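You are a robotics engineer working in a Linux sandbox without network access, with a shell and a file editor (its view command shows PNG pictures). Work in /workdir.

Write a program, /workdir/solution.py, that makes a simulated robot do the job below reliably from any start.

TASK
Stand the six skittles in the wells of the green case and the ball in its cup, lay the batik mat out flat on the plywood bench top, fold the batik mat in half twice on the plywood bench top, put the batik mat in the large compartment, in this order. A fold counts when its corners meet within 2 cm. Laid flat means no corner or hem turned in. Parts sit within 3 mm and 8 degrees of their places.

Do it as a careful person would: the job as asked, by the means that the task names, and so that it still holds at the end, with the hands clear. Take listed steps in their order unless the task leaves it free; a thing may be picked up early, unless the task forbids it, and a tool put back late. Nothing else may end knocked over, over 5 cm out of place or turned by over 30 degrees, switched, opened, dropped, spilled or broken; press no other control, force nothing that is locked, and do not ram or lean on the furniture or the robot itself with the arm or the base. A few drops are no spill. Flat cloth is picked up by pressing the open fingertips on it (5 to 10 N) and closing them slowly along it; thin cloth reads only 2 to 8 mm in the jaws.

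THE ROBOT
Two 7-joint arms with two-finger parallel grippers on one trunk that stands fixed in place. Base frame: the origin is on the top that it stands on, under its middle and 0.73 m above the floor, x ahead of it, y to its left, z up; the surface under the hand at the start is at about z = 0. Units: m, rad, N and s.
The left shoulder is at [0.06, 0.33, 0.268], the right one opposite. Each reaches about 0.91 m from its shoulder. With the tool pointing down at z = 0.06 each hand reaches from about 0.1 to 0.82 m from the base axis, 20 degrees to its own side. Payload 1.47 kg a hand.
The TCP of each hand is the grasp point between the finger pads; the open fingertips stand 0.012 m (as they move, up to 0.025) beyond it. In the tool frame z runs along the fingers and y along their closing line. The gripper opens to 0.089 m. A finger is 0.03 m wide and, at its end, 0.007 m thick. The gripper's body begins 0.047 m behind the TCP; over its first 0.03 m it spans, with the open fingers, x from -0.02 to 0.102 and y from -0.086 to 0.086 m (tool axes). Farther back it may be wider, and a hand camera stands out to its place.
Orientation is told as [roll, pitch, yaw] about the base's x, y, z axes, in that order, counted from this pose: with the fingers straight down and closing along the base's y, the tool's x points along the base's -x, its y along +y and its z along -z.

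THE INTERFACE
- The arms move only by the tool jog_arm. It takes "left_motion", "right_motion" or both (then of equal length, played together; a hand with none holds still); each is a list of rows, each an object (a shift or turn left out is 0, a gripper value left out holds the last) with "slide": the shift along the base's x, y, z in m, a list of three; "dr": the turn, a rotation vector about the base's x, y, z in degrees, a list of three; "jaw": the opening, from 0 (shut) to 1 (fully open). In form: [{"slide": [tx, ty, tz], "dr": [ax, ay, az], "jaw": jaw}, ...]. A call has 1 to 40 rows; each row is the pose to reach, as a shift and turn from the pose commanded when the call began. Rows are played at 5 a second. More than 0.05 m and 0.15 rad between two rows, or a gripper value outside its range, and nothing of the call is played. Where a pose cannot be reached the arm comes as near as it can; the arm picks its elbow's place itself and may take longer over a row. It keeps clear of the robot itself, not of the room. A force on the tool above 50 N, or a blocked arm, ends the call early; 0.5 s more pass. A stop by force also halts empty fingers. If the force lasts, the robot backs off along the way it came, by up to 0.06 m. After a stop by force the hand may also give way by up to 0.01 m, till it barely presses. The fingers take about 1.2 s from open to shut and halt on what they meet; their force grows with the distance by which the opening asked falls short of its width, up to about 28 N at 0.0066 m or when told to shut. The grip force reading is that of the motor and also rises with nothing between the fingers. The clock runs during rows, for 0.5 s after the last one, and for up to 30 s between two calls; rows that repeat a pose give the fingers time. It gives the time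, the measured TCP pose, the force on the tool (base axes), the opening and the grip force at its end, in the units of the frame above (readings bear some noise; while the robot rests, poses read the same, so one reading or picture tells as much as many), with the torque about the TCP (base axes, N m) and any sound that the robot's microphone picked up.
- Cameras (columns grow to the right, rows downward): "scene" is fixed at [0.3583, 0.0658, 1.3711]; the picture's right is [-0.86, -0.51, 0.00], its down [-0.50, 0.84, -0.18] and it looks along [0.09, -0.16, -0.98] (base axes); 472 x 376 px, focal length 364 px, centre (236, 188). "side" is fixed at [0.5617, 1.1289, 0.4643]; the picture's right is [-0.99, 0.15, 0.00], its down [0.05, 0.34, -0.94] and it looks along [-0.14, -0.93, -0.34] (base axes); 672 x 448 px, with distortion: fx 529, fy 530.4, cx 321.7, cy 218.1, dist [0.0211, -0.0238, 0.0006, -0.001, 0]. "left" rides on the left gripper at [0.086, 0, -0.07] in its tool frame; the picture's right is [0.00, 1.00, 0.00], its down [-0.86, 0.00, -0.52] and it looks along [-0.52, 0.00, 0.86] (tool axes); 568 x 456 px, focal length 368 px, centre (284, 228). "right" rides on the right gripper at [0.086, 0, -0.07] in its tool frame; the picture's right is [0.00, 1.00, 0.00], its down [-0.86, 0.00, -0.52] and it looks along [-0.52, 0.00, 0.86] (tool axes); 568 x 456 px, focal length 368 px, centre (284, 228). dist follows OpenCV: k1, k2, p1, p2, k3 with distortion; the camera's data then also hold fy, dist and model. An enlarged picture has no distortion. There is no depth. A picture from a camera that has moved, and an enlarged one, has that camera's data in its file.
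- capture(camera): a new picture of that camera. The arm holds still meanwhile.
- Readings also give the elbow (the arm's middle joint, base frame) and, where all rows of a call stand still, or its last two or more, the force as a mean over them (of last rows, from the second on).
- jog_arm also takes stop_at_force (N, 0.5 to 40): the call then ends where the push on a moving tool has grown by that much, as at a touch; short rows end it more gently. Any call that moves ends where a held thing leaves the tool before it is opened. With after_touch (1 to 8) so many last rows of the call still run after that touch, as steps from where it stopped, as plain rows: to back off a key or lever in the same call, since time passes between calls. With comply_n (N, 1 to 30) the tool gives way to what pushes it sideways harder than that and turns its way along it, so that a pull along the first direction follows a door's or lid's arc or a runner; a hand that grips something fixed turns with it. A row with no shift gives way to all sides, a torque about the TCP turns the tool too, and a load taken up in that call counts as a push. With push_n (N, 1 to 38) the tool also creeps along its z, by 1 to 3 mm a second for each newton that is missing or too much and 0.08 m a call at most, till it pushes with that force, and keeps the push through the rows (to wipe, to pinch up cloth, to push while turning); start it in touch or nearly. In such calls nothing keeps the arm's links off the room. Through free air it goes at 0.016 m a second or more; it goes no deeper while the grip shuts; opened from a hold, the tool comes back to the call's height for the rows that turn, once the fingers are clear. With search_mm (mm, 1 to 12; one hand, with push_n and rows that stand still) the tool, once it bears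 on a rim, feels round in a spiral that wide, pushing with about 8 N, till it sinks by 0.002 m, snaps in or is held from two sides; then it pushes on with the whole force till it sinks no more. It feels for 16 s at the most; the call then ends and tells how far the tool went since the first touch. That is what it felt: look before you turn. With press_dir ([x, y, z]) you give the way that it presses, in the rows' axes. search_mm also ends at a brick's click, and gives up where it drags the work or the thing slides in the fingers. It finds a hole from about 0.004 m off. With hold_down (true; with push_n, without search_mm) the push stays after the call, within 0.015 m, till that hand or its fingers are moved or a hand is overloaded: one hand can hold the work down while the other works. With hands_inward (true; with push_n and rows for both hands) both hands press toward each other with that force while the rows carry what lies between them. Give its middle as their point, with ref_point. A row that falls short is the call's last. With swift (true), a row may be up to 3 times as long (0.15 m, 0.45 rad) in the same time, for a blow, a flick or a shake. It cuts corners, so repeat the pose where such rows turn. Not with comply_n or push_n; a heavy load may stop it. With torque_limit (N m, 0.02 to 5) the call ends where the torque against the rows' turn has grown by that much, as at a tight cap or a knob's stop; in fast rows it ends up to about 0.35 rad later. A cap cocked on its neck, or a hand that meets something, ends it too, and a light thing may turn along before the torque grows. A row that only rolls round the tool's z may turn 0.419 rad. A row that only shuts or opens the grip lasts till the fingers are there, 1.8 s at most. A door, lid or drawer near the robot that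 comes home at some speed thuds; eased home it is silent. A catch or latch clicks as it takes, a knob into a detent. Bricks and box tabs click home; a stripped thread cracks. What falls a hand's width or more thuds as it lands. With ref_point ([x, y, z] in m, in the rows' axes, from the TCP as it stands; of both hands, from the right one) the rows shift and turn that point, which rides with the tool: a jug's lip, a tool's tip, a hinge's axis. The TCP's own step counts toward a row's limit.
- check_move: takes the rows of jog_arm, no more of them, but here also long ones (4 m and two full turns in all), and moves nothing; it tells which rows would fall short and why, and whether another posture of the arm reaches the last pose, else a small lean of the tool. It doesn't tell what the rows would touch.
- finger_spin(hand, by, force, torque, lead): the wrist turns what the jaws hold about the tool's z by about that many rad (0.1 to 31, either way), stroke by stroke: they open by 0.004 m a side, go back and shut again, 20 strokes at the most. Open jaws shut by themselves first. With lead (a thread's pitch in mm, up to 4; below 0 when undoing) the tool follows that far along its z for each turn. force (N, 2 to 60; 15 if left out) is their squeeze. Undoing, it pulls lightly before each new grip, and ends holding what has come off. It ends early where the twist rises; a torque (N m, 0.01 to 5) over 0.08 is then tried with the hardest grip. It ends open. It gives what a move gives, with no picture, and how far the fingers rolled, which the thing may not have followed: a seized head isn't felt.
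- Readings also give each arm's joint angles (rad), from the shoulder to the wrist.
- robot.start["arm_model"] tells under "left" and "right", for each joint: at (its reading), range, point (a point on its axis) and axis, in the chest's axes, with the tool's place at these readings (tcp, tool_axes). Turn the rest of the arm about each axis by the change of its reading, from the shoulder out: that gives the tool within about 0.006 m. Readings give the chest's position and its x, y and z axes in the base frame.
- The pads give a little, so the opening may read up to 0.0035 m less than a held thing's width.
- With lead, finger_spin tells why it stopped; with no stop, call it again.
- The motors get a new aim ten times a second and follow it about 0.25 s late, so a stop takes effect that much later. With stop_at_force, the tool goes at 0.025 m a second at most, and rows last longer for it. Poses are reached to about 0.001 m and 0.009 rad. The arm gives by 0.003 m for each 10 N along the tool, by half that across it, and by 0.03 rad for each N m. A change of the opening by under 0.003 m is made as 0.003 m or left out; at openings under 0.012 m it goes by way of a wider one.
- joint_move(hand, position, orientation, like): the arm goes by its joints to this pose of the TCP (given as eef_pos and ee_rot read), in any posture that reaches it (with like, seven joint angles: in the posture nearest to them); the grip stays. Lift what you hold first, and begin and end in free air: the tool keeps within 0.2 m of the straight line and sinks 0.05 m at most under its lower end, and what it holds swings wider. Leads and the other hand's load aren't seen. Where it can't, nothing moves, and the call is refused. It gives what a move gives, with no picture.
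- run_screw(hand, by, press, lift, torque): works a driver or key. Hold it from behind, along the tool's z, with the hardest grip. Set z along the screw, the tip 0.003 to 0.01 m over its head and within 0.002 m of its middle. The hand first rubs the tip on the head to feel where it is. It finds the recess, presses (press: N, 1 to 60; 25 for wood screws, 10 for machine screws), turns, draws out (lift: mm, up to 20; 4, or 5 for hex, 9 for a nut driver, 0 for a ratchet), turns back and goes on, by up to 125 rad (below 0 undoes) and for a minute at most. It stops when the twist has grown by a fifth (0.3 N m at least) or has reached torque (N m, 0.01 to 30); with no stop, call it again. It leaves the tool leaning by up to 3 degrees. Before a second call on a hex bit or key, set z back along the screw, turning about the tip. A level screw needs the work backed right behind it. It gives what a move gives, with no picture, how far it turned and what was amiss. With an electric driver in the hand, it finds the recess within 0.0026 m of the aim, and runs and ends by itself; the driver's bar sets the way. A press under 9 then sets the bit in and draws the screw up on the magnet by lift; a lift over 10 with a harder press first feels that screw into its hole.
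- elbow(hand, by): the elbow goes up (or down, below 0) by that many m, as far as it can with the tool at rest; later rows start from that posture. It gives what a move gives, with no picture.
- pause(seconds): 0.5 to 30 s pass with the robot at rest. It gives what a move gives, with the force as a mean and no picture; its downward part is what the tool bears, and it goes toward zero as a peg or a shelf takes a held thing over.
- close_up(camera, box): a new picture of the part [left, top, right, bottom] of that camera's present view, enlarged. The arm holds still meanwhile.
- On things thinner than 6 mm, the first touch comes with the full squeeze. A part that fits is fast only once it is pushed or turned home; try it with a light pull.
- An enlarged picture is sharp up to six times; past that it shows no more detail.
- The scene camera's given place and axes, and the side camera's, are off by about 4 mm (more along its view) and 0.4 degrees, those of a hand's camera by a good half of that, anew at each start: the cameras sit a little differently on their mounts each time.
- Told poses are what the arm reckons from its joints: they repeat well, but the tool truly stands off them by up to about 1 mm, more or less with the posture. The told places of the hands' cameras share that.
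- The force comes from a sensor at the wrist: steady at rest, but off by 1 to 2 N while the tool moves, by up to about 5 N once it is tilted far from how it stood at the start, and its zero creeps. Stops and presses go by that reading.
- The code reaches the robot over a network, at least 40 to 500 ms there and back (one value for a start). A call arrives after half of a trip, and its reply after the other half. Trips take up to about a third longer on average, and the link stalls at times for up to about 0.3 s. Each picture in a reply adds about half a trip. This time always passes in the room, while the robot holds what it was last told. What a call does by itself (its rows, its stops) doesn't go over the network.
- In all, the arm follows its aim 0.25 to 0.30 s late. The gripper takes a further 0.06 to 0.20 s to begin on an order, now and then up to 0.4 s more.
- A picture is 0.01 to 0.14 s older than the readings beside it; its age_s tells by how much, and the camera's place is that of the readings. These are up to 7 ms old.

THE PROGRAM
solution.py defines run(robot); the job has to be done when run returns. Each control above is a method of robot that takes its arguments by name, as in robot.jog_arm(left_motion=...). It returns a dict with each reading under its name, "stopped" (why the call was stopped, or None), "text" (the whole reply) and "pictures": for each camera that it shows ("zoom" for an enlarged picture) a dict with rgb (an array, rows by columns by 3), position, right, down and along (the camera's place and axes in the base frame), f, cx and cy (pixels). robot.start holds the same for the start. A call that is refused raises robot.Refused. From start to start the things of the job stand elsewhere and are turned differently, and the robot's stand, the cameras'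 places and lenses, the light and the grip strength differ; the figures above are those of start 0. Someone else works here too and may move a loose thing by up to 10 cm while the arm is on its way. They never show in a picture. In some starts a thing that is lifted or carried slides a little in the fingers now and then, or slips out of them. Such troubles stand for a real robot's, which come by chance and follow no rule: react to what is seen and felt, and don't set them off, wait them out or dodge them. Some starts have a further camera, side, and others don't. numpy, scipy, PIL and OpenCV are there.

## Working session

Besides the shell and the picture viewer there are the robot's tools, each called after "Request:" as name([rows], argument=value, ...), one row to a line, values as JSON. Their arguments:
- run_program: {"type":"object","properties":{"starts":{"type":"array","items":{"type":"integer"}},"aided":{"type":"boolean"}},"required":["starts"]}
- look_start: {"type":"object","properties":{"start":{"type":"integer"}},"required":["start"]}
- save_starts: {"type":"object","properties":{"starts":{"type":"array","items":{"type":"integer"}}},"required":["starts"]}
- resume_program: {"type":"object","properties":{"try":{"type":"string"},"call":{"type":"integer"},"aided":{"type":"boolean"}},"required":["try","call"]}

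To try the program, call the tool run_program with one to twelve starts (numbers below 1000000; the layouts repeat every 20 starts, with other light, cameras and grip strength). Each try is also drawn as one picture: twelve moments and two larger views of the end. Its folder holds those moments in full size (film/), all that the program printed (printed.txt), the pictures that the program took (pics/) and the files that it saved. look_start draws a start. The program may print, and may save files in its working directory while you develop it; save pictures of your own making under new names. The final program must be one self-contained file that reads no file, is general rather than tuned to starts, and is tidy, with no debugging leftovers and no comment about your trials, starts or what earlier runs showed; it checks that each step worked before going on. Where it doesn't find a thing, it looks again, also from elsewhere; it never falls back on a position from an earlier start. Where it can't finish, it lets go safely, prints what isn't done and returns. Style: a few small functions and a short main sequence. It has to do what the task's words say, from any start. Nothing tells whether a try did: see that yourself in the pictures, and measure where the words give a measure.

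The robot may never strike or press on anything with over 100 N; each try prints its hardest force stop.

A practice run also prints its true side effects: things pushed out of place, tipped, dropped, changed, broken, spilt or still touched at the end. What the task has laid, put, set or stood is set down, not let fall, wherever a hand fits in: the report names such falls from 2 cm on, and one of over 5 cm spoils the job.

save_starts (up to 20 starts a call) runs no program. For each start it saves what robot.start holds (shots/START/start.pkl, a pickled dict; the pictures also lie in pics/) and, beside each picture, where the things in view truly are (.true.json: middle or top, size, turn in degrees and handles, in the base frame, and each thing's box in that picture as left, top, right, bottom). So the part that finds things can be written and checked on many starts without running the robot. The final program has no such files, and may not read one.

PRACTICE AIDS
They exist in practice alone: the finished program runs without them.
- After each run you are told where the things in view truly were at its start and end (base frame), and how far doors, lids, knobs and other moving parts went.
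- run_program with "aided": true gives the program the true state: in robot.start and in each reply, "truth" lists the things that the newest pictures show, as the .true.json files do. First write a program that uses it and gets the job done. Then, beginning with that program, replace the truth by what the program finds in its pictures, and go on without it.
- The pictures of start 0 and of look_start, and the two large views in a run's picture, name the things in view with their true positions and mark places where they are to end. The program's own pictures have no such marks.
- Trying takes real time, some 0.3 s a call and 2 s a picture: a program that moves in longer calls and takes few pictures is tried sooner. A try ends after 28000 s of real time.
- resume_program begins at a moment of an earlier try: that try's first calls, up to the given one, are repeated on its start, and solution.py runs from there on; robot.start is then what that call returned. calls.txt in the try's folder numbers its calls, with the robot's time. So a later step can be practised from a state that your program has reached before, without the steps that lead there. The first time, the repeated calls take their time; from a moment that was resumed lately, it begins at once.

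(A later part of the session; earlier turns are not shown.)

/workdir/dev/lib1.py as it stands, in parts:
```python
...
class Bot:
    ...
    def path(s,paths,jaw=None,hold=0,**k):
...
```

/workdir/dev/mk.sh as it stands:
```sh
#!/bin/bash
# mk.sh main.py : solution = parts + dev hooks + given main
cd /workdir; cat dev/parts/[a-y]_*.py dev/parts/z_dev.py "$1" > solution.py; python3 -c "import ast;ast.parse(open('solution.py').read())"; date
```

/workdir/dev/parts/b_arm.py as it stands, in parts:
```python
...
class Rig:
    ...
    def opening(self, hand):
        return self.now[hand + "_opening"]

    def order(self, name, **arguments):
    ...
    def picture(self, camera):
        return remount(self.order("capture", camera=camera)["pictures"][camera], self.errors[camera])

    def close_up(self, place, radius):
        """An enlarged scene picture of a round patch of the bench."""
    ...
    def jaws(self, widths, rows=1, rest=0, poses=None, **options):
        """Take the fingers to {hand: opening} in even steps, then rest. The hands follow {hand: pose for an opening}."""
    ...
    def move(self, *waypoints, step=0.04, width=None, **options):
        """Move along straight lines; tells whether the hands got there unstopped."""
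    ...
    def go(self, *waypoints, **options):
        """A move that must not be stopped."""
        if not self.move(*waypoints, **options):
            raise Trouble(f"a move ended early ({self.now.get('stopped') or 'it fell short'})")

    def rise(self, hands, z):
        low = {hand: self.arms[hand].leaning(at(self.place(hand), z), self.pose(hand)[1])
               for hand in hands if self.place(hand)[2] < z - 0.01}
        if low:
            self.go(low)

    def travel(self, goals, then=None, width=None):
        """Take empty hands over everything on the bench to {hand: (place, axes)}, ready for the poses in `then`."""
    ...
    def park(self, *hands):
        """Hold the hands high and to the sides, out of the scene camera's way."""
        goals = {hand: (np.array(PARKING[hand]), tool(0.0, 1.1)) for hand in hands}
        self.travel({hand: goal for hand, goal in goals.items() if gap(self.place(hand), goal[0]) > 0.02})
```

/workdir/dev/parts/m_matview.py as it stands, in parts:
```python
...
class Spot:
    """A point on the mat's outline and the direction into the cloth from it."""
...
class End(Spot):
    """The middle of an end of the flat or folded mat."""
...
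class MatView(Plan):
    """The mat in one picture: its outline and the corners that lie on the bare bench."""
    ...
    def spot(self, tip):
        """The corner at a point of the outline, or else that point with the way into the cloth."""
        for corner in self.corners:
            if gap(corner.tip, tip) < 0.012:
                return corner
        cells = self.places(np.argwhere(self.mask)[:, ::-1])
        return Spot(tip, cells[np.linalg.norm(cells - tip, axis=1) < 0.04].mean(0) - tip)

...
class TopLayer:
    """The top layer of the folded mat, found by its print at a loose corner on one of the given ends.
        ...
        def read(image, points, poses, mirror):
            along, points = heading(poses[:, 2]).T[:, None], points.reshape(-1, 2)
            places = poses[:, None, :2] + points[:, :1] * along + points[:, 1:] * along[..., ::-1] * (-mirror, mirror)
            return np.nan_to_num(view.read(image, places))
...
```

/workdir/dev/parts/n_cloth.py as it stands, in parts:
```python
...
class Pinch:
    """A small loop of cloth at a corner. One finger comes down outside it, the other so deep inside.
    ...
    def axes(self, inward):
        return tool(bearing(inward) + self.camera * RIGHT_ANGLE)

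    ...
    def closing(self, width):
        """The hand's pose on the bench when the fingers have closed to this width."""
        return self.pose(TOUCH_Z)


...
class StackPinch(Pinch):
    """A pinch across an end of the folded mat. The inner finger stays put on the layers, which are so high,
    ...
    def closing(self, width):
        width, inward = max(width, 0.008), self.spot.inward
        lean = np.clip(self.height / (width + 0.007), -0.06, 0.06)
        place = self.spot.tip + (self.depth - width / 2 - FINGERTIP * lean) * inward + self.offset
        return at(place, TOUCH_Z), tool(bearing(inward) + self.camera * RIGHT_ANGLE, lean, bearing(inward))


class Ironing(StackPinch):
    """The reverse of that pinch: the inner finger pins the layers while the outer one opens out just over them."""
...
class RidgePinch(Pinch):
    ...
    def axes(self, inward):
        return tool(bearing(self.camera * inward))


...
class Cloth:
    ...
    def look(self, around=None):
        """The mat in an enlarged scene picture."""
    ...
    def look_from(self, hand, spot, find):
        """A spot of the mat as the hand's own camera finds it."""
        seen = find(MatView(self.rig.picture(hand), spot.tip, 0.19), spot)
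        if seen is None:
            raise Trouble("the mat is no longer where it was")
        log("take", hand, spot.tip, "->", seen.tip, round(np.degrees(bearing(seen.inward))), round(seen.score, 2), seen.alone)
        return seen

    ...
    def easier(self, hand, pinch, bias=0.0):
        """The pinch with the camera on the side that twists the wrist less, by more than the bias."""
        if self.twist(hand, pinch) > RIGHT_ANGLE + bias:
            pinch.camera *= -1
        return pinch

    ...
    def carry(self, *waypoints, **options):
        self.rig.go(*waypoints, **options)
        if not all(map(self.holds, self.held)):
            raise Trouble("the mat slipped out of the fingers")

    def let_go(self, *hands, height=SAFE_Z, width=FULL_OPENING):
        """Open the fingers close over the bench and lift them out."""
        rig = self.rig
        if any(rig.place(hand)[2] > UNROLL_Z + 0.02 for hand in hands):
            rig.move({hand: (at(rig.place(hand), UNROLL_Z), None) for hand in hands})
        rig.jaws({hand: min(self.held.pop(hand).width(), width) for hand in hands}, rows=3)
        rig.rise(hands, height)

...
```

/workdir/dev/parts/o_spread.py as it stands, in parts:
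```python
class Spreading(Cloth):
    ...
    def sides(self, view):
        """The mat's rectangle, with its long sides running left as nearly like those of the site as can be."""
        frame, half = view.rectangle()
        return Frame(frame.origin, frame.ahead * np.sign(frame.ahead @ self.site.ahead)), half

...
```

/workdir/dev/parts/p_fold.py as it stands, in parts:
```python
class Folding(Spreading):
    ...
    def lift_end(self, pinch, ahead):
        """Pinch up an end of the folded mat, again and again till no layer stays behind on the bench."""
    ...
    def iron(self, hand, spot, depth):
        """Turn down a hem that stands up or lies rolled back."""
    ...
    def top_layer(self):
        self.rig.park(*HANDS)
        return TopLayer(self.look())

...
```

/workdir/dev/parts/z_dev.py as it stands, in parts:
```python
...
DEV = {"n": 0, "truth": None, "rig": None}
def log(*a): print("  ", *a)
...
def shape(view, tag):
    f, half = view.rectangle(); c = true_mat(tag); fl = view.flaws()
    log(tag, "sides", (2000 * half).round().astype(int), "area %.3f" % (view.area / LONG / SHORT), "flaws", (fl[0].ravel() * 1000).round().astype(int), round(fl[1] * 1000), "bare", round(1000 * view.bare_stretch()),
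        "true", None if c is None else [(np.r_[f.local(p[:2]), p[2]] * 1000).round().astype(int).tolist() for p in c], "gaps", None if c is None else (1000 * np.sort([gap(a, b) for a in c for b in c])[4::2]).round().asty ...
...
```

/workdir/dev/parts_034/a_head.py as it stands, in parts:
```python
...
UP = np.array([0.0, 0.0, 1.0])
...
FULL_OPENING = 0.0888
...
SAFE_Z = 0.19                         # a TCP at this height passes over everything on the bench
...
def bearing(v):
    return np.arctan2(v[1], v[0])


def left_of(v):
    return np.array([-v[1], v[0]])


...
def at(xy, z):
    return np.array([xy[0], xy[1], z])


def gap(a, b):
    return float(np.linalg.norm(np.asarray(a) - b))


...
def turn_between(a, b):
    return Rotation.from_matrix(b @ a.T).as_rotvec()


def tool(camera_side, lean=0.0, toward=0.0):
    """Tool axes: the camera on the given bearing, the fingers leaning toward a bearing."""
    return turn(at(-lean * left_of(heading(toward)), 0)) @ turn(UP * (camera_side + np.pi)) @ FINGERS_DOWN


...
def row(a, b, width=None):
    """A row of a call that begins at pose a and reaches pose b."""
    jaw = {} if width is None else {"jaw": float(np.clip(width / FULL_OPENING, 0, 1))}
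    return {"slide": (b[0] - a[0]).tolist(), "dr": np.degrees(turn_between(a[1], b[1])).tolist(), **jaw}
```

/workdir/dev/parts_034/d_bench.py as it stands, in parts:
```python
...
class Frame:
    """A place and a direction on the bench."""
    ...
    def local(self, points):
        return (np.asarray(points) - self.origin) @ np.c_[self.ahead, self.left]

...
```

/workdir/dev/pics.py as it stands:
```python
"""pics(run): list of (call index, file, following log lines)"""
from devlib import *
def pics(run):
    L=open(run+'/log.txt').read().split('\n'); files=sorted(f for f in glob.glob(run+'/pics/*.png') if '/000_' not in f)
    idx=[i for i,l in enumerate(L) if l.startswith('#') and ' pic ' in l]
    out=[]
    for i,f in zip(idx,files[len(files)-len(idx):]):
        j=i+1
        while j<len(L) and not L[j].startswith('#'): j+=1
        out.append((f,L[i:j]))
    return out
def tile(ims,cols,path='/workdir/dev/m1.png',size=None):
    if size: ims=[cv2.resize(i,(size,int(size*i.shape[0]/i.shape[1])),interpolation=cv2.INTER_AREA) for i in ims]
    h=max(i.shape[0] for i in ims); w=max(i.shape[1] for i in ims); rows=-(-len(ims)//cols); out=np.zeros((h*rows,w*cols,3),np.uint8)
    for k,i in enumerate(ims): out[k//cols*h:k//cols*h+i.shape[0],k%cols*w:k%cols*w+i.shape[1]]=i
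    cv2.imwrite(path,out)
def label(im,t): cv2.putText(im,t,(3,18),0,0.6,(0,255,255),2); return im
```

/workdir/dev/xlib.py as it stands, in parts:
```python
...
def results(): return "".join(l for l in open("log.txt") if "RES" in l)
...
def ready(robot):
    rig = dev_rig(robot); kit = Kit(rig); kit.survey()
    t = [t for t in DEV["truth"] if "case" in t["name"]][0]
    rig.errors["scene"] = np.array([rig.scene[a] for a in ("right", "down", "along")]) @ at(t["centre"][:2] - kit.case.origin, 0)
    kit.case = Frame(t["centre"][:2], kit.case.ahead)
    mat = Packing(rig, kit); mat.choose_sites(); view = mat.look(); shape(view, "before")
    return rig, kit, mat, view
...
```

```bash
cd /workdir; cat > dev/main_x30.py <<'E'
exec(open("/workdir/dev/xlib.py").read())
ORDER = []
def tc(): return np.array([t for t in DEV["truth"] if "mat" in t["name"]][0]["own_corners"])
def res(tag, f):
    c = tc()[ORDER]
    print("RES", tag, " ".join("%d,%d,%d" % tuple(1000 * np.r_[f.local(p[:2])[::-1], p[2]]) for p in c), "|", round(1000 * max(gap(a, b) for a in c for b in c)))
def crease(mat, end, tag):
    rig = mat.rig; middle = end.tip + 0.15 * end.inward; out = []
    for pic in (rig.close_up(middle, 0.2), rig.picture("right")):
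        v = MatView(pic, middle, 0.25)
        if v.outline is None: out.append(None); continue
        a, b = ((v.outline - end.tip) @ np.c_[end.inward, left_of(end.inward)]).T
        out.append([round(1000 * a[abs(b - o) < 0.01].max(initial=0)) for o in (-0.05, 0, 0.05)])
    print("RES crease", tag, out)
def light(mat, f, along, back, shift):
    rig = mat.rig; c = tc()[ORDER[0]]; place = c[:2] - along * f.left - 0.06 * f.ahead; axes = tool(bearing(f.ahead))
    rig.travel({"right": (at(place, 0.06), axes)}, None, 0.0) if rig.place("right")[2] > 0.1 else rig.go({"right": (at(place, 0.06), axes)}, width=0.0)
    rig.move({"right": (at(place, 0.027), axes)}, stop_at_force=2)
    rig.jaws({"right": 0.0}, rest=5, push_n=3); z0 = rig.place("right")[2]; f0 = rig.now["right_ft_force"][2]
    here = rig.pose("right"); up = (here[0] + back * UP, here[1])
    rig.order("jog_arm", right_motion=[row(here, up)] * 4); z1 = rig.place("right")[2]; f1 = rig.now["right_ft_force"][2]
    rig.move({"right": (rig.place("right") - at(shift * f.left, 0), None)}, step=0.003); z2 = rig.place("right")[2]; f2 = rig.now["right_ft_force"][2]
    rig.move({"right": (at(rig.place("right"), 0.06), None)}); f3 = rig.now["right_ft_force"][2]
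    rig.picture("right"); res(f"light a{along} b{back} s{shift} z {z0*1000:.1f} {z1*1000:.1f} {z2*1000:.1f} F {f0} {f1} {f2} {f3}:", f)
def shove(mat, f, side, extra):
    rig = mat.rig; c = f.local(tc()[ORDER][:, :2]); goal = c[:2, 1].max() - extra; begin = c[:, 1].max() + 0.012
    inward = -f.left; axes = tool(bearing(f.ahead), 0.2, bearing(inward)); out = axes[:, 1] * -np.sign(axes[:2, 1] @ inward)
    def pose(b, z): return at(f(c[0, 0] - 0.065 + side, b), z) - 0.012 * axes[:, 2] - 0.0444 * out, axes
    rig.travel({"right": pose(begin, 0.04)}, None, FULL_OPENING)
    rig.move({"right": pose(begin, 0.003)}, stop_at_force=5)
    rig.jaws({"right": FULL_OPENING}, rest=4, push_n=4, press_dir=[0, 0, -1])
    rig.move({"right": (rig.place("right") + at((goal - begin) * f.left, 0), None)}, step=0.003, push_n=4, press_dir=[0, 0, -1])
    rig.picture("right"); res(f"shoved {side} by {1000*(begin-goal-0.012):.0f}", f)
    rig.move({"right": (rig.place("right") + at(0.012 * f.left, 0.004), None)}, {"right": (rig.place("right") + at(0.012 * f.left, 0.06), None)})
    rig.picture("right"); res("   left", f)
def work(robot):
    rig, kit, mat, view = ready(robot); self = mat
    frame, (short, long) = self.sides(view); c = tc(); loc = frame.local(c[:, :2])
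    L, R = np.flatnonzero(loc[:, 1] > 0), np.flatnonzero(loc[:, 1] < 0)
    top = [TopLayer(view, [e]).corner for e in (1, -1)]
    ORDER.extend([*L, *R]); f = Frame(frame(short, long), frame.ahead); res("strip", f)
    pinch = StackPinch(End(frame(0, -long), frame.left, short), -1, 0.036, offset=0.02 * frame.ahead); pinch.thickness = (0.0027, 0.02)
    self.lift_end(pinch, frame.ahead); print("RES opening", rig.opening("right"), pinch.depth); res("lifted", f)
    end = End(pinch.spot.tip + 2 * long * frame.left, -frame.left, short)
    def short_of(*stations):
        place = end.tip + (pinch.depth + 0.011) * end.inward + pinch.offset + 0.002 * frame.ahead
        return ({"right": (at(place + distance * end.inward, z), None)} for distance, z in stations)
    self.carry(*short_of((0.17, 0.17), (0.1, 0.16)), step=0.025)
    end = self.look_from("right", end, MatView.match_end); log("END", end.tip.tolist(), end.inward.tolist())
    self.carry(*short_of((0.035, 0.115), (0.02, 0.09)), step=0.02); crease(mat, end, "a")
    self.carry(*short_of((0, 0.075)), step=0.02); crease(mat, end, "b")
    self.carry(*short_of((-0.012, 0.075)), step=0.02); crease(mat, end, "c"); res("held", f)
    self.let_go("right"); crease(mat, end, "raw"); res("raw", f)
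    top = self.top_layer(); print("RES top", top.hidden, (1000 * top.slip).round())
    lanes = [(-0.045, 0.115), (0.05, 0.115), (-0.045, 0.085)] if top.hidden > 2 else []
    for side, depth in [*lanes, (0.05, 0.085)]:
        self.iron("right", Spot(end.tip + side * frame.ahead, end.inward), depth)
    rig.rise(["right"], SAFE_Z); crease(mat, end, "ironed"); res("ironed", f)
    shove(mat, f, 0.02, 0.0)
    shove(mat, f, 0.02, 0.008)
    for along, back, shift in [(0.06, 0.001, -0.015), (0.06, 0.002, -0.015), (0.06, 0.0035, -0.015), (0.16, 0.001, 0.015), (0.16, 0.002, 0.015), (0.16, 0.004, 0.015)]:
        light(mat, f, along, back, shift)
    return results()
E
dev/mk.sh dev/main_x30.py
```

```text
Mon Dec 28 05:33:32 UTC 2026
```

Request:
resume_program(try="027_start30", call=235, aided=true)

```text
start 30: the program ran to its end; ended at 592 s after 123 calls; force stops 0; side effects: none; picture: runs/070_start30/film.png
truly, at the start (base frame, m): green game case middle [0.667, 0.127, 0.012], turned 172.0 degrees; red ball middle [0.556, 0.092, 0.02], turned 172.0 degrees; wooden skittle middle [0.755, 0.11, 0.041], turned 172.0 degrees; wooden skittle middle [0.687, 0.114, 0.041], turned 172.0 degrees; wooden skittle middle [0.621, 0.128, 0.041], turned 172.0 degrees; wooden skittle middle [0.738, 0.021, 0.041], turned 172.0 degrees; wooden skittle middle [0.672, 0.036, 0.041], turned 172.0 degrees; wooden skittle middle [0.604, 0.04, 0.041], turned 172.0 degrees; batik mat middle [0.438, 0.165, 0.021], its own corners [[0.494, 0.091, 0.001], [0.332, 0.145, 0.001], [0.384, 0.111, 0.019], [0.538, 0.197, 0.001]], 22% lying open; plywood bench top top [0.546, -0.058, 0.0], turned -180.0 degrees; large compartment top [0.66, 0.079, 0.004],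 turned 172.0 degrees
truly, at the end (base frame, m): green game case middle [0.667, 0.127, 0.012], turned 172.0 degrees; red ball middle [0.577, 0.258, 0.024], turned -177.0 degrees; wooden skittle middle [0.787, 0.234, 0.041], turned 172.0 degrees; wooden skittle middle [0.748, 0.197, 0.041], turned 172.0 degrees; wooden skittle middle [0.678, 0.206, 0.041], turned 172.0 degrees; wooden skittle middle [0.609, 0.216, 0.041], turned 172.0 degrees; wooden skittle middle [0.649, 0.253, 0.041], turned 172.0 degrees; wooden skittle middle [0.718, 0.243, 0.041], turned 172.0 degrees; batik mat middle [0.37, 0.01, 0.004], its own corners [[0.399, 0.129, 0.011], [0.388, 0.118, 0.001], [0.396, 0.116, 0.002], [0.382, 0.141, 0.008]], 28% lying open; plywood bench top top [0.546, -0.058, 0.0], turned -180.0 degrees; large compartment top [0.66, 0.079, 0.004], turned 172.0 degrees
RES strip 5,-13,1 0,-5,1 -410,-11,1 -411,-14,6 | 417
RES opening 0.0036 0.038
RES lifted -1,-10,2 -7,-3,1 -324,-18,93 -323,-32,100 | 337
RES crease a [[0, 196, 200], [202, 206, 199]]
RES crease b [[192, 195, 199], [204, 187, 167]]
RES crease c [[190, 190, 192], [197, 176, 156]]
RES held -1,-10,2 -7,-3,1 -56,-16,58 -55,-29,64 | 84
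RES crease raw [[0, 0, 192], [195, 194, 199]]
RES raw 0,-9,1 -7,-3,2 7,0,14 19,-12,14 | 31
RES top 0 [11.  1.]
RES crease ironed [[176, 10, 18], [194, 193, 198]]
RES ironed -2,-9,1 -8,-3,2 11,1,10 23,-6,6 | 32
RES shoved 0.02 by 26 -5,-8,2 -9,-3,2 0,2,26 15,-14,10 | 29
RES    left -3,-9,1 -9,-3,2 8,3,10 21,-5,7 | 31
RES shoved 0.02 by 33 -11,-8,2 -15,-2,2 -6,1,28 8,-14,12 | 29
RES    left -8,-7,1 -14,-2,2 2,3,11 15,-3,8 | 31
RES light a0.06 b0.001 s-0.015 z 27.8 28.2 28.0 F 3.2 1.7 2.8 -0.1: 6,-7,1 0,-1,2 17,4,11 31,-2,8 | 31
RES light a0.06 b0.002 s-0.015 z 28.2 29.0 28.9 F 3.2 0.3 0.7 -0.1: 8,-7,1 2,-1,2 20,3,11 33,-3,8 | 31
RES light a0.06 b0.0035 s-0.015 z 27.8 30.0 30.0 F 3.2 0.1 -0.1 -0.1: 8,-7,1 2,-1,2 20,3,11 33,-3,8 | 31
RES light a0.16 b0.001 s0.015 z 27.7 28.1 28.5 F 3.2 1.5 0.8 0.1: -4,-7,1 -10,-1,2 7,4,11 19,-2,7 | 31
RES light a0.16 b0.002 s0.015 z 27.9 28.8 29.4 F 3.2 0.4 0.3 0.1: -7,-7,1 -12,-1,2 2,4,10 15,-3,8 | 29
RES light a0.16 b0.004 s0.015 z 27.8 30.4 30.6 F 3.1 0.0 0.2 0.0: -7,-7,1 -12,-1,2 -2,7,11 15,-3,8 | 29
```

Request:
resume_program(try="069_start103", call=247, aided=true)

```text
start 103: the program ran to its end; ended at 615 s after 129 calls; force stops 0; side effects: none; picture: runs/071_start103/film.png
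truly, at the start (base frame, m): green game case middle [0.736, 0.163, 0.012], turned 97.0 degrees; red ball middle [0.673, 0.261, 0.02], turned 97.0 degrees; wooden skittle middle [0.743, 0.073, 0.041], turned 97.0 degrees; wooden skittle middle [0.729, 0.14, 0.041], turned 97.0 degrees; wooden skittle middle [0.725, 0.208, 0.041], turned 97.0 degrees; wooden skittle middle [0.653, 0.066, 0.041], turned 97.0 degrees; wooden skittle middle [0.649, 0.134, 0.041], turned 97.0 degrees; wooden skittle middle [0.635, 0.201, 0.041], turned 97.0 degrees; batik mat middle [0.325, 0.119, 0.024], its own corners [[0.391, 0.056, 0.001], [0.235, 0.086, 0.001], [0.296, 0.063, 0.032], [0.433, 0.177, 0.001]], 22% lying open; plywood bench top top [0.546, -0.058, 0.0], turned -180.0 degrees; large compartment top [0.688, 0.157, 0.004], turned 97.0 degrees
truly, at the end (base frame, m): green game case middle [0.736, 0.163, 0.012], turned 98.0 degrees; red ball middle [0.839, 0.285, 0.024], turned -94.0 degrees; wooden skittle middle [0.87, 0.074, 0.041], turned 96.0 degrees; wooden skittle middle [0.824, 0.105, 0.041], turned 97.0 degrees; wooden skittle middle [0.816, 0.174, 0.041], turned 97.0 degrees; wooden skittle middle [0.806, 0.244, 0.041], turned 98.0 degrees; wooden skittle middle [0.852, 0.214, 0.041], turned 97.0 degrees; wooden skittle middle [0.861, 0.145, 0.041], turned 96.0 degrees; batik mat middle [0.391, 0.021, 0.004], its own corners [[0.397, 0.154, 0.005], [0.421, 0.126, 0.007], [0.412, 0.136, 0.001], [0.407, 0.136, 0.01]], 27% lying open; plywood bench top top [0.546, -0.058, 0.0], turned -180.0 degrees; large compartment top [0.688, 0.157, 0.004], turned 98.0 degrees; steel jig middle [0.526, 0.002, -0.292], turned -180.0 degrees; kettle tray middle [0.226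, 0.002, -0.298], turned -180.0 degrees
RES strip -8,-5,9 6,-9,1 -415,-9,2 -412,-10,1 | 422
RES opening 0.0032 0.036
RES lifted -11,-3,9 3,-6,1 -338,-24,88 -320,-18,85 | 353
RES crease a [[200, 200, 202], [211, 213, 198]]
RES crease b [[196, 198, 201], [207, 186, 167]]
RES crease c [[192, 194, 194], [194, 173, 154]]
RES held -11,-3,9 3,-6,1 -53,-12,51 -36,-11,45 | 76
RES crease raw [[192, 194, 194], [196, 200, 201]]
RES raw -11,-3,9 3,-6,1 27,-11,6 2,-18,12 | 40
RES top 19 [-31.  -7.]
RES crease ironed [[194, 194, 195], [198, 201, 202]]
RES ironed -12,0,8 0,-4,1 25,-10,5 9,-11,8 | 39
RES shoved 0.02 by 25 -13,-1,7 -2,-5,1 12,-11,1 4,-12,22 | 28
RES    left -12,0,7 0,-4,1 25,-10,2 8,-10,9 | 39
RES shoved 0.02 by 33 -15,0,7 -2,-5,1 5,-14,16 0,-15,24 | 28
RES    left -14,0,7 -1,-4,1 23,-9,5 8,-10,8 | 38
RES light a0.06 b0.001 s-0.015 z 27.4 27.6 27.7 F 4.5 2.7 3.1 -0.1: 0,0,7 13,-4,1 36,-8,4 22,-9,8 | 38
RES light a0.06 b0.002 s-0.015 z 27.5 28.2 28.2 F 4.6 0.8 0.8 0.0: 8,0,7 21,-4,1 45,-8,3 33,-10,8 | 38
RES light a0.06 b0.0035 s-0.015 z 27.6 29.8 29.5 F 2.9 0.2 0.1 -0.1: 8,0,7 21,-4,1 45,-8,3 33,-10,8 | 38
RES light a0.16 b0.001 s0.015 z 27.6 27.6 28.1 F 3.1 3.0 1.3 -0.2: -4,0,7 7,-4,1 32,-9,5 19,-10,8 | 38
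RES light a0.16 b0.002 s0.015 z 27.6 28.9 29.1 F 2.9 0.2 0.1 -0.2: -17,1,7 -3,-3,1 20,-7,5 5,-7,8 | 38
RES light a0.16 b0.004 s0.015 z 28.1 30.6 30.3 F 3.1 0.2 -0.1 -0.1: -23,0,7 -10,-3,1 12,-9,5 -8,-7,10 | 37
```

Request:
resume_program(try="069_start105", call=278, aided=true)

```text
start 105: the program ran to its end; ended at 654 s after 130 calls; force stops 0; side effects: none; picture: runs/072_start105/film.png
truly, at the start (base frame, m): green game case middle [0.713, 0.185, 0.012], turned -62.0 degrees; red ball middle [0.806, 0.116, 0.02], turned -62.0 degrees; wooden skittle middle [0.675, 0.267, 0.041], turned -62.0 degrees; wooden skittle middle [0.712, 0.209, 0.041], turned -62.0 degrees; wooden skittle middle [0.739, 0.147, 0.041], turned -62.0 degrees; wooden skittle middle [0.757, 0.305, 0.041], turned -62.0 degrees; wooden skittle middle [0.785, 0.242, 0.041], turned -62.0 degrees; wooden skittle middle [0.821, 0.185, 0.041], turned -62.0 degrees; batik mat middle [0.378, 0.125, 0.019], its own corners [[0.401, 0.021, 0.001], [0.266, 0.122, 0.002], [0.347, 0.109, 0.033], [0.472, 0.089, 0.001]], 27% lying open; plywood bench top top [0.546, -0.058, 0.0], turned -180.0 degrees; large compartment top [0.756, 0.208, 0.004], turned -62.0 degrees
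truly, at the end (base frame, m): green game case middle [0.713, 0.185, 0.012], turned -62.0 degrees; red ball middle [0.659, 0.036, 0.024], turned -79.0 degrees; wooden skittle middle [0.556, 0.222, 0.041], turned -51.0 degrees; wooden skittle middle [0.61, 0.21, 0.041], turned -62.0 degrees; wooden skittle middle [0.643, 0.147, 0.041], turned -62.0 degrees; wooden skittle middle [0.675, 0.086, 0.041], turned -62.0 degrees; wooden skittle middle [0.622, 0.097, 0.041], turned -54.0 degrees; wooden skittle middle [0.588, 0.161, 0.041], turned -62.0 degrees; batik mat middle [0.394, 0.05, 0.004], its own corners [[0.406, 0.184, 0.006], [0.417, 0.156, 0.001], [0.41, 0.161, 0.001], [0.419, 0.161, 0.019]], 28% lying open; plywood bench top top [0.546, -0.058, 0.0], turned -180.0 degrees; large compartment top [0.756, 0.208, 0.004], turned -62.0 degrees; steel jig middle [0.526, 0.002, -0.292], turned -180.0 degrees; kettle tray middle [0.226, 0.002, -0.298], turned -180.0 degrees
RES strip -5,-2,2 5,-5,1 -418,-3,3 -411,-8,1 | 424
RES opening 0.0032 0.036
RES lifted -8,-1,2 3,-4,1 -322,-18,117 -313,-22,96 | 346
RES crease a [[207, 205, 209], [218, 220, 198]]
RES crease b [[199, 199, 204], [207, 189, 170]]
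RES crease c [[196, 197, 199], [193, 173, 156]]
RES held -8,-1,3 3,-4,1 -45,-14,82 -34,-17,61 | 95
RES crease raw [[196, 197, 199], [201, 203, 209]]
RES raw -7,0,3 3,-4,1 6,4,28 -20,-6,18 | 31
RES top 4 [37.  2.]
RES crease ironed [[196, 197, 197], [201, 202, 206]]
RES ironed -7,0,2 3,-4,1 23,2,9 3,1,19 | 31
RES shoved 0.02 by 20 -8,-1,3 0,-5,5 21,-6,5 1,2,23 | 31
RES    left -7,0,2 1,-5,1 22,0,10 3,2,18 | 31
RES shoved 0.02 by 29 -10,-1,1 -4,-4,1 14,-10,1 -7,0,32 | 39
RES    left -8,0,1 -1,-4,1 22,0,4 2,2,18 | 31
RES light a0.06 b0.001 s-0.015 z 27.8 28.1 28.5 F 3.3 1.9 1.0 0.7: 5,0,1 13,-4,1 36,0,4 16,2,18 | 31
RES light a0.06 b0.002 s-0.015 z 27.8 28.7 28.7 F 3.0 0.6 0.5 0.6: 12,-1,1 20,-5,1 43,-1,4 23,1,18 | 31
RES light a0.06 b0.0035 s-0.015 z 27.7 29.7 29.6 F 3.3 0.5 0.7 0.6: 12,-1,1 20,-5,1 43,-1,4 23,1,18 | 31
RES light a0.16 b0.001 s0.015 z 27.6 28.0 28.4 F 3.3 1.8 1.3 0.3: 2,0,1 9,-4,1 32,1,6 11,1,18 | 30
RES light a0.16 b0.002 s0.015 z 27.9 28.9 28.8 F 3.0 0.6 0.7 0.6: 0,0,1 6,-5,1 29,1,6 4,2,19 | 30
RES light a0.16 b0.004 s0.015 z 28.0 31.3 31.1 F 3.1 0.4 0.4 0.1: 0,0,1 6,-5,1 29,1,6 3,3,19 | 30
```

Request:
resume_program(try="069_start110", call=320, aided=true)

```text
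start 110: the program ran to its end; ended at 810 s after 109 calls; force stops 0; side effects: none; picture: runs/073_start110/film.png
truly, at the start (base frame, m): green game case middle [0.667, 0.127, 0.012], turned 172.0 degrees; red ball middle [0.556, 0.092, 0.02], turned 172.0 degrees; wooden skittle middle [0.755, 0.11, 0.041], turned 172.0 degrees; wooden skittle middle [0.687, 0.114, 0.041], turned 172.0 degrees; wooden skittle middle [0.621, 0.128, 0.041], turned 172.0 degrees; wooden skittle middle [0.738, 0.021, 0.041], turned 172.0 degrees; wooden skittle middle [0.672, 0.036, 0.041], turned 172.0 degrees; wooden skittle middle [0.604, 0.04, 0.041], turned 172.0 degrees; batik mat middle [0.438, 0.165, 0.021], its own corners [[0.494, 0.091, 0.001], [0.332, 0.145, 0.001], [0.384, 0.111, 0.019], [0.538, 0.197, 0.001]], 22% lying open; plywood bench top top [0.546, -0.058, 0.0], turned -180.0 degrees; large compartment top [0.66, 0.079, 0.004], turned 172.0 degrees
truly, at the end (base frame, m): green game case middle [0.667, 0.127, 0.012], turned 172.0 degrees; red ball middle [0.577, 0.258, 0.024], turned -179.0 degrees; wooden skittle middle [0.787, 0.233, 0.041], turned 173.0 degrees; wooden skittle middle [0.748, 0.197, 0.041], turned 172.0 degrees; wooden skittle middle [0.678, 0.206, 0.041], turned 172.0 degrees; wooden skittle middle [0.608, 0.216, 0.041], turned 172.0 degrees; wooden skittle middle [0.65, 0.253, 0.041], turned 171.0 degrees; wooden skittle middle [0.718, 0.243, 0.041], turned 172.0 degrees; batik mat middle [0.361, -0.023, 0.005], its own corners [[0.386, 0.097, 0.012], [0.378, 0.088, 0.001], [0.38, 0.094, 0.001], [0.381, 0.101, 0.008]], 26% lying open; plywood bench top top [0.546, -0.058, 0.0], turned -180.0 degrees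; large compartment top [0.66, 0.079, 0.004], turned 172.0 degrees; yellow order tray middle [0.181, -0.078, -0.182], turned 180.0 degrees; toy kettle middle [0.315, -0.038, -0.283], turned -165.0 degrees; toy stove body middle [0.526, 0.002, -0.266], turned 180.0 degrees; kettle lid middle [0.316, 0.047, -0.29], turned -180.0 degrees; steel jig middle [0.526, 0.002, -0.292], turned -180.0 degrees
RES strip -1,-9,1 3,-6,1 -415,-7,1 -407,-1,1 | 418
RES opening 0.0059 0.036
RES lifted -2,-8,1 1,-4,1 -338,-25,86 -323,-16,113 | 351
RES crease a [[208, 211, 212], [215, 216, 197]]
RES crease b [[209, 210, 211], [208, 187, 170]]
RES crease c [[199, 200, 200], [195, 174, 158]]
RES held -2,-8,1 1,-4,1 -56,-22,53 -44,-17,78 | 91
RES crease raw [[200, 200, 200], [206, 205, 208]]
RES raw -2,-8,1 2,-4,1 6,-2,17 14,0,5 | 20
RES top 0 [6. 1.]
RES crease ironed [[0, 205, 200], [206, 206, 207]]
RES ironed -2,-7,1 1,-3,2 10,0,11 14,0,6 | 20
RES shoved 0.02 by 13 -3,-8,1 0,-3,1 7,0,16 12,-3,5 | 21
RES    left -2,-8,1 1,-3,1 9,0,11 13,-1,5 | 18
RES shoved 0.02 by 20 -5,-8,1 -1,-3,1 4,-1,19 9,-4,6 | 22
RES    left -3,-8,1 0,-3,1 7,0,12 12,0,5 | 18
RES light a0.06 b0.001 s-0.015 z 27.6 27.9 28.0 F 2.5 0.8 0.3 -0.6: 10,-8,1 14,-4,1 22,0,12 26,-1,5 | 18
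RES light a0.06 b0.002 s-0.015 z 27.5 28.4 28.6 F 2.8 -0.3 -0.4 -0.3: 12,-8,1 17,-3,1 26,1,11 29,0,6 | 20
RES light a0.06 b0.0035 s-0.015 z 27.4 30.2 30.0 F 3.2 -0.5 -0.3 -0.6: 12,-8,1 17,-3,1 26,1,11 29,0,6 | 20
RES light a0.16 b0.001 s0.015 z 27.3 27.3 27.5 F 3.1 2.9 2.3 -0.5: -1,-9,1 3,-4,1 12,0,11 15,-1,6 | 19
RES light a0.16 b0.002 s0.015 z 27.5 28.8 28.2 F 2.8 0.3 0.8 -0.4: -14,-8,1 -10,-4,1 -1,0,12 1,-1,6 | 20
RES light a0.16 b0.004 s0.015 z 27.5 30.7 30.6 F 3.2 -0.4 -0.3 -0.5: -16,-8,1 -12,-4,1 -11,2,12 -6,0,8 | 16
```

```bash
cd /workdir; cat > dev/t31.py <<'E'
import sys; sys.path.insert(0,'/workdir/dev')
from pics import *
ims=[]
for s in sys.argv[2:]:
    P=pics(f'/workdir/runs/{sys.argv[1]}_start{s}')
    k=[i for i,(f,l) in enumerate(P) if any(x.startswith('   step1') for x in l)][0]
    for f,l in P[k-3:k-1]: ims.append(label(cv2.imread(f),f'{s} '+f.split('_')[-1]))
tile(ims,4,size=500)
E
python3 dev/t31.py 069 100 103 105 104 108 102
```

```text
(no output)
```

View /workdir/dev/m1.png

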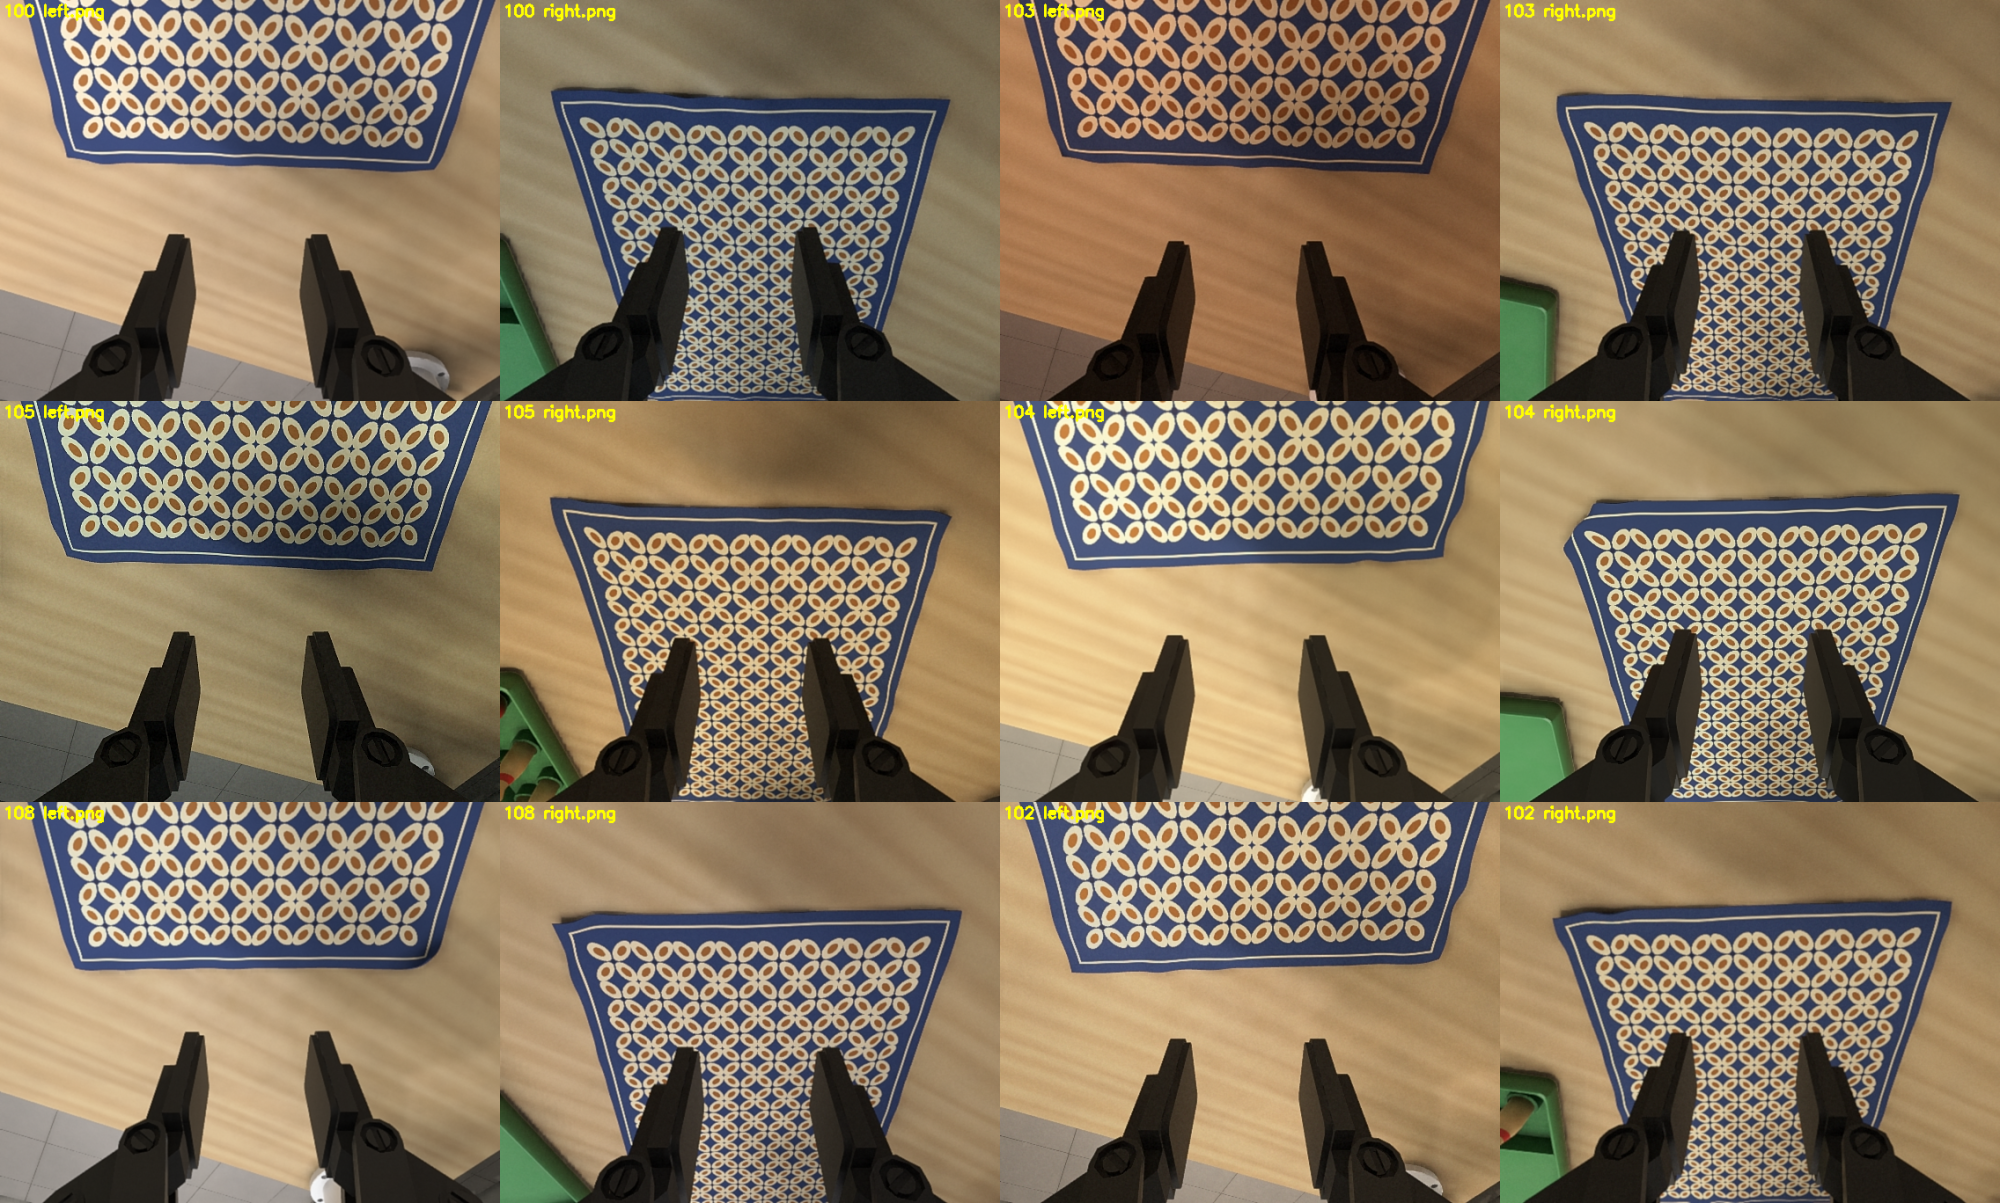

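```bash
cd /workdir; cat > dev/main_x31.py <<'E'
exec(open("/workdir/dev/xlib.py").read())
def tc(): return np.array([t for t in DEV["truth"] if "mat" in t["name"]][0]["own_corners"])
def res(rig, tag, f, k):
    rig.picture("scene"); c = tc(); d = sorted(gap(c[k, :2], p[:2]) for p in c)[1:]
    print("RES", tag, (1000 * np.array(d)).round().astype(int), "z", round(1000 * c[k, 2]), (1000 * f.local(c[k, :2])).round())
def press(mat, hand, place, way, force, rows):
    rig = mat.rig; pinch = mat.easier(hand, Pinch(Spot(place, way), 1)); axes = pinch.axes(way)
    if rig.place(hand)[2] > 0.1 or np.linalg.norm(turn_between(axes, rig.pose(hand)[1])) > 0.1: rig.travel({hand: (at(place, 0.045), axes)}, {hand: [(at(place, 0.02), axes)]}, 0.0)
    rig.move({hand: (at(place, 0.045), axes)}, {hand: (at(place, 0.029), axes)}, width=0.0)
    rig.jaws({hand: 0.0}, rest=rows, push_n=force)
    rig.move({hand: (at(place, 0.045), axes)})
def sweep(mat, hand, spot, depth, height, force):
    rig, pinch = mat.rig, mat.easier(hand, Ironing(spot, 1, depth)); pinch.height = height
    place, axes = pinch.closing(0.012)
    rig.travel({hand: (at(place, 0.06), axes)}, {hand: [pinch.closing(width) for width in (0.012, FULL_OPENING)]}, 0.012)
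    rig.move({hand: (place + 0.004 * UP, axes)}, stop_at_force=10)
    rig.jaws({hand: 0.012}, rest=4, push_n=force)
    rig.jaws({hand: FULL_OPENING}, 20, 2, {hand: pinch.closing}, push_n=force)
    rig.move({hand: (at(rig.place(hand), 0.06), None)})
def work(robot):
    rig, kit, mat, view = ready(robot)
    f, (short, long) = mat.sides(view); loc = f.local(tc()[:, :2])
    worst = np.argsort(-np.linalg.norm(abs(loc) - (0.146, 0.21), axis=1) - 0.5 * tc()[:, 2])[:2]
    for n, k in enumerate(worst):
        i, j = np.sign(loc[k]); hand = "left" if j > 0 else "right"; a, b = -i * f.ahead, -j * f.left; tip = f(i * short, j * long)
        res(rig, f"corner {i} {j}", f, k)
        def presses(force, rows, along, inset, stations):
            for t in stations: press(mat, hand, tip + t * along + 0.012 * inset, along, force, rows)
        steps = [("long hem 10N", lambda: presses(10, 6, b, a, (0.09, 0.075, 0.06, 0.045, 0.03, 0.015))),
                 ("sweep long", lambda: sweep(mat, hand, Spot(tip + 0.013 * a, b), 0.1, 0.0, 10)),
                 ("sweep diag", lambda: sweep(mat, hand, Spot(tip, a + b), 0.09, 0.0, 10)),
                 ("sweep short", lambda: sweep(mat, hand, Spot(tip + 0.013 * b, a), 0.09, 0.0, 10)),
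                 ("long hem 25N long", lambda: presses(25, 25, b, a, (0.06, 0.045, 0.03, 0.015)))]
        for tag, step in (steps if n == 0 else [steps[q] for q in (2, 1, 3, 0)]):
            step(); res(rig, tag, f, k)
        rig.rise([hand], 0.15); rig.picture(hand); rig.park(hand)
    shape(mat.look(), "after")
    return results()
E
dev/mk.sh dev/main_x31.py
```

```text
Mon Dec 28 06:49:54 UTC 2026
```

Request:
resume_program(try="069_start103", call=228, aided=true)

```text
start 103: the program ran to its end; ended at 602 s after 133 calls; force stops 0; side effects: none; picture: runs/074_start103/film.png
truly, at the start (base frame, m): green game case middle [0.736, 0.163, 0.012], turned 97.0 degrees; red ball middle [0.673, 0.261, 0.02], turned 97.0 degrees; wooden skittle middle [0.743, 0.073, 0.041], turned 97.0 degrees; wooden skittle middle [0.729, 0.14, 0.041], turned 97.0 degrees; wooden skittle middle [0.725, 0.208, 0.041], turned 97.0 degrees; wooden skittle middle [0.653, 0.066, 0.041], turned 97.0 degrees; wooden skittle middle [0.649, 0.134, 0.041], turned 97.0 degrees; wooden skittle middle [0.635, 0.201, 0.041], turned 97.0 degrees; batik mat middle [0.325, 0.119, 0.024], its own corners [[0.391, 0.056, 0.001], [0.235, 0.086, 0.001], [0.296, 0.063, 0.032], [0.433, 0.177, 0.001]], 22% lying open; plywood bench top top [0.546, -0.058, 0.0], turned -180.0 degrees; large compartment top [0.688, 0.157, 0.004], turned 97.0 degrees
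truly, at the end (base frame, m): green game case middle [0.736, 0.163, 0.012], turned 98.0 degrees; red ball middle [0.839, 0.285, 0.024], turned -94.0 degrees; wooden skittle middle [0.87, 0.074, 0.041], turned 96.0 degrees; wooden skittle middle [0.824, 0.105, 0.041], turned 97.0 degrees; wooden skittle middle [0.816, 0.174, 0.041], turned 97.0 degrees; wooden skittle middle [0.806, 0.244, 0.041], turned 98.0 degrees; wooden skittle middle [0.852, 0.214, 0.041], turned 97.0 degrees; wooden skittle middle [0.861, 0.145, 0.041], turned 96.0 degrees; batik mat middle [0.431, -0.041, 0.001], its own corners [[0.641, -0.183, 0.001], [0.491, 0.198, 0.005], [0.22, 0.103, 0.004], [0.369, -0.282, 0.001]], 99% lying open; plywood bench top top [0.546, -0.058, 0.0], turned -180.0 degrees; large compartment top [0.688, 0.157, 0.004], turned 98.0 degrees
RES corner 1.0 1.0 [290 401 491] z 8 [145. 195.]
RES long hem 10N [292 402 492] z 5 [146. 196.]
RES sweep long [291 406 496] z 5 [146. 200.]
RES sweep diag [292 408 498] z 5 [160. 208.]
RES sweep short [283 407 494] z 28 [174. 204.]
RES long hem 25N long [285 409 496] z 5 [187. 215.]
RES corner -1.0 -1.0 [290 414 496] z 1 [-136. -161.]
RES sweep diag [290 415 497] z 1 [-136. -164.]
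RES sweep long [290 414 496] z 1 [-136. -163.]
RES sweep short [290 414 496] z 1 [-136. -163.]
RES long hem 10N [289 413 495] z 1 [-135. -162.]
```

Request:
resume_program(try="069_start108", call=333, aided=true)

```text
start 108: the program ran to its end; ended at 790 s after 126 calls; force stops 0; side effects: none; picture: runs/075_start108/film.png
truly, at the start (base frame, m): green game case middle [0.733, 0.167, 0.012], turned 45.0 degrees; red ball middle [0.772, 0.277, 0.02], turned 45.0 degrees; wooden skittle middle [0.665, 0.108, 0.041], turned 45.0 degrees; wooden skittle middle [0.71, 0.159, 0.041], turned 45.0 degrees; wooden skittle middle [0.762, 0.203, 0.041], turned 45.0 degrees; wooden skittle middle [0.606, 0.175, 0.041], turned 45.0 degrees; wooden skittle middle [0.658, 0.219, 0.041], turned 45.0 degrees; wooden skittle middle [0.702, 0.271, 0.041], turned 45.0 degrees; batik mat middle [0.406, 0.116, 0.022], its own corners [[0.473, 0.056, 0.001], [0.313, 0.05, 0.022], [0.36, 0.042, 0.047], [0.457, 0.191, 0.001]], 21% lying open; plywood bench top top [0.546, -0.058, 0.0], turned -180.0 degrees; large compartment top [0.699, 0.202, 0.004], turned 45.0 degrees
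truly, at the end (base frame, m): green game case middle [0.733, 0.167, 0.012], turned 45.0 degrees; red ball middle [0.892, 0.159, 0.024], turned 34.0 degrees; wooden skittle middle [0.745, 0.007, 0.041], turned 45.0 degrees; wooden skittle middle [0.74, 0.062, 0.041], turned 45.0 degrees; wooden skittle middle [0.79, 0.111, 0.041], turned 44.0 degrees; wooden skittle middle [0.839, 0.16, 0.041], turned 45.0 degrees; wooden skittle middle [0.844, 0.106, 0.041], turned 45.0 degrees; wooden skittle middle [0.794, 0.057, 0.041], turned 45.0 degrees; batik mat middle [0.438, -0.062, 0.001], its own corners [[0.418, -0.316, 0.001], [0.226, 0.037, 0.027], [0.46, 0.192, 0.001], [0.668, -0.162, 0.004]], 100% lying open; plywood bench top top [0.546, -0.058, 0.0], turned -180.0 degrees; large compartment top [0.699, 0.202, 0.004], turned 45.0 degrees
RES corner -1.0 1.0 [279 398 476] z 26 [-127.  194.]
RES long hem 10N [286 407 488] z 19 [-134.  204.]
RES sweep long [280 402 480] z 23 [-127.  204.]
RES sweep diag [283 404 485] z 23 [-136.  211.]
RES sweep short [285 406 488] z 53 [-154.  212.]
RES long hem 25N long [279 402 482] z 27 [-148.  211.]
RES corner 1.0 -1.0 [293 409 481] z 9 [ 134. -180.]
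RES sweep diag [291 411 482] z 4 [ 142. -189.]
RES sweep long [293 414 485] z 5 [ 140. -204.]
RES sweep short [294 412 486] z 5 [ 153. -202.]
RES long hem 10N [294 411 485] z 4 [ 152. -201.]
```

Request:
resume_program(try="069_start104", call=300, aided=true)

```text
start 104: the program ran to its end; ended at 801 s after 126 calls; force stops 0; side effects: none; picture: runs/076_start104/film.png
truly, at the start (base frame, m): green game case middle [0.697, 0.163, 0.012], turned 106.0 degrees; red ball middle [0.62, 0.25, 0.02], turned 106.0 degrees; wooden skittle middle [0.717, 0.075, 0.041], turned 106.0 degrees; wooden skittle middle [0.694, 0.139, 0.041], turned 106.0 degrees; wooden skittle middle [0.679, 0.206, 0.041], turned 106.0 degrees; wooden skittle middle [0.63, 0.055, 0.041], turned 106.0 degrees; wooden skittle middle [0.615, 0.121, 0.041], turned 106.0 degrees; wooden skittle middle [0.592, 0.185, 0.041], turned 106.0 degrees; batik mat middle [0.346, 0.2, 0.026], its own corners [[0.374, 0.107, 0.001], [0.243, 0.173, 0.016], [0.29, 0.169, 0.051], [0.44, 0.221, 0.001]], 21% lying open; plywood bench top top [0.546, -0.058, 0.0], turned -180.0 degrees; large compartment top [0.65, 0.149, 0.004], turned 106.0 degrees
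truly, at the end (base frame, m): green game case middle [0.697, 0.163, 0.012], turned 106.0 degrees; red ball middle [0.78, 0.299, 0.024], turned 97.0 degrees; wooden skittle middle [0.843, 0.097, 0.041], turned 106.0 degrees; wooden skittle middle [0.793, 0.119, 0.041], turned 106.0 degrees; wooden skittle middle [0.773, 0.186, 0.041], turned 106.0 degrees; wooden skittle middle [0.754, 0.253, 0.041], turned 102.0 degrees; wooden skittle middle [0.805, 0.231, 0.041], turned 106.0 degrees; wooden skittle middle [0.824, 0.164, 0.041], turned 106.0 degrees; batik mat middle [0.472, -0.107, 0.001], its own corners [[0.503, 0.146, 0.004], [0.674, -0.206, 0.001], [0.443, -0.359, 0.001], [0.251, 0.004, 0.007]], 99% lying open; plywood bench top top [0.546, -0.058, 0.0], turned -180.0 degrees; large compartment top [0.65, 0.149, 0.004], turned 106.0 degrees
RES corner 1.0 -1.0 [276 386 462] z 1 [ 127. -178.]
RES long hem 10N [278 392 469] z 1 [ 130. -184.]
RES sweep long [281 396 475] z 1 [ 132. -197.]
RES sweep diag [280 395 475] z 1 [ 143. -208.]
RES sweep short [273 395 471] z 29 [ 162. -207.]
RES long hem 25N long [276 391 470] z 1 [ 169. -208.]
RES corner -1.0 1.0 [291 408 470] z 7 [-126.  159.]
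RES sweep diag [292 410 473] z 7 [-127.  161.]
RES sweep long [290 411 473] z 7 [-125.  163.]
RES sweep short [290 411 473] z 7 [-125.  163.]
RES long hem 10N [289 411 472] z 7 [-124.  162.]
```

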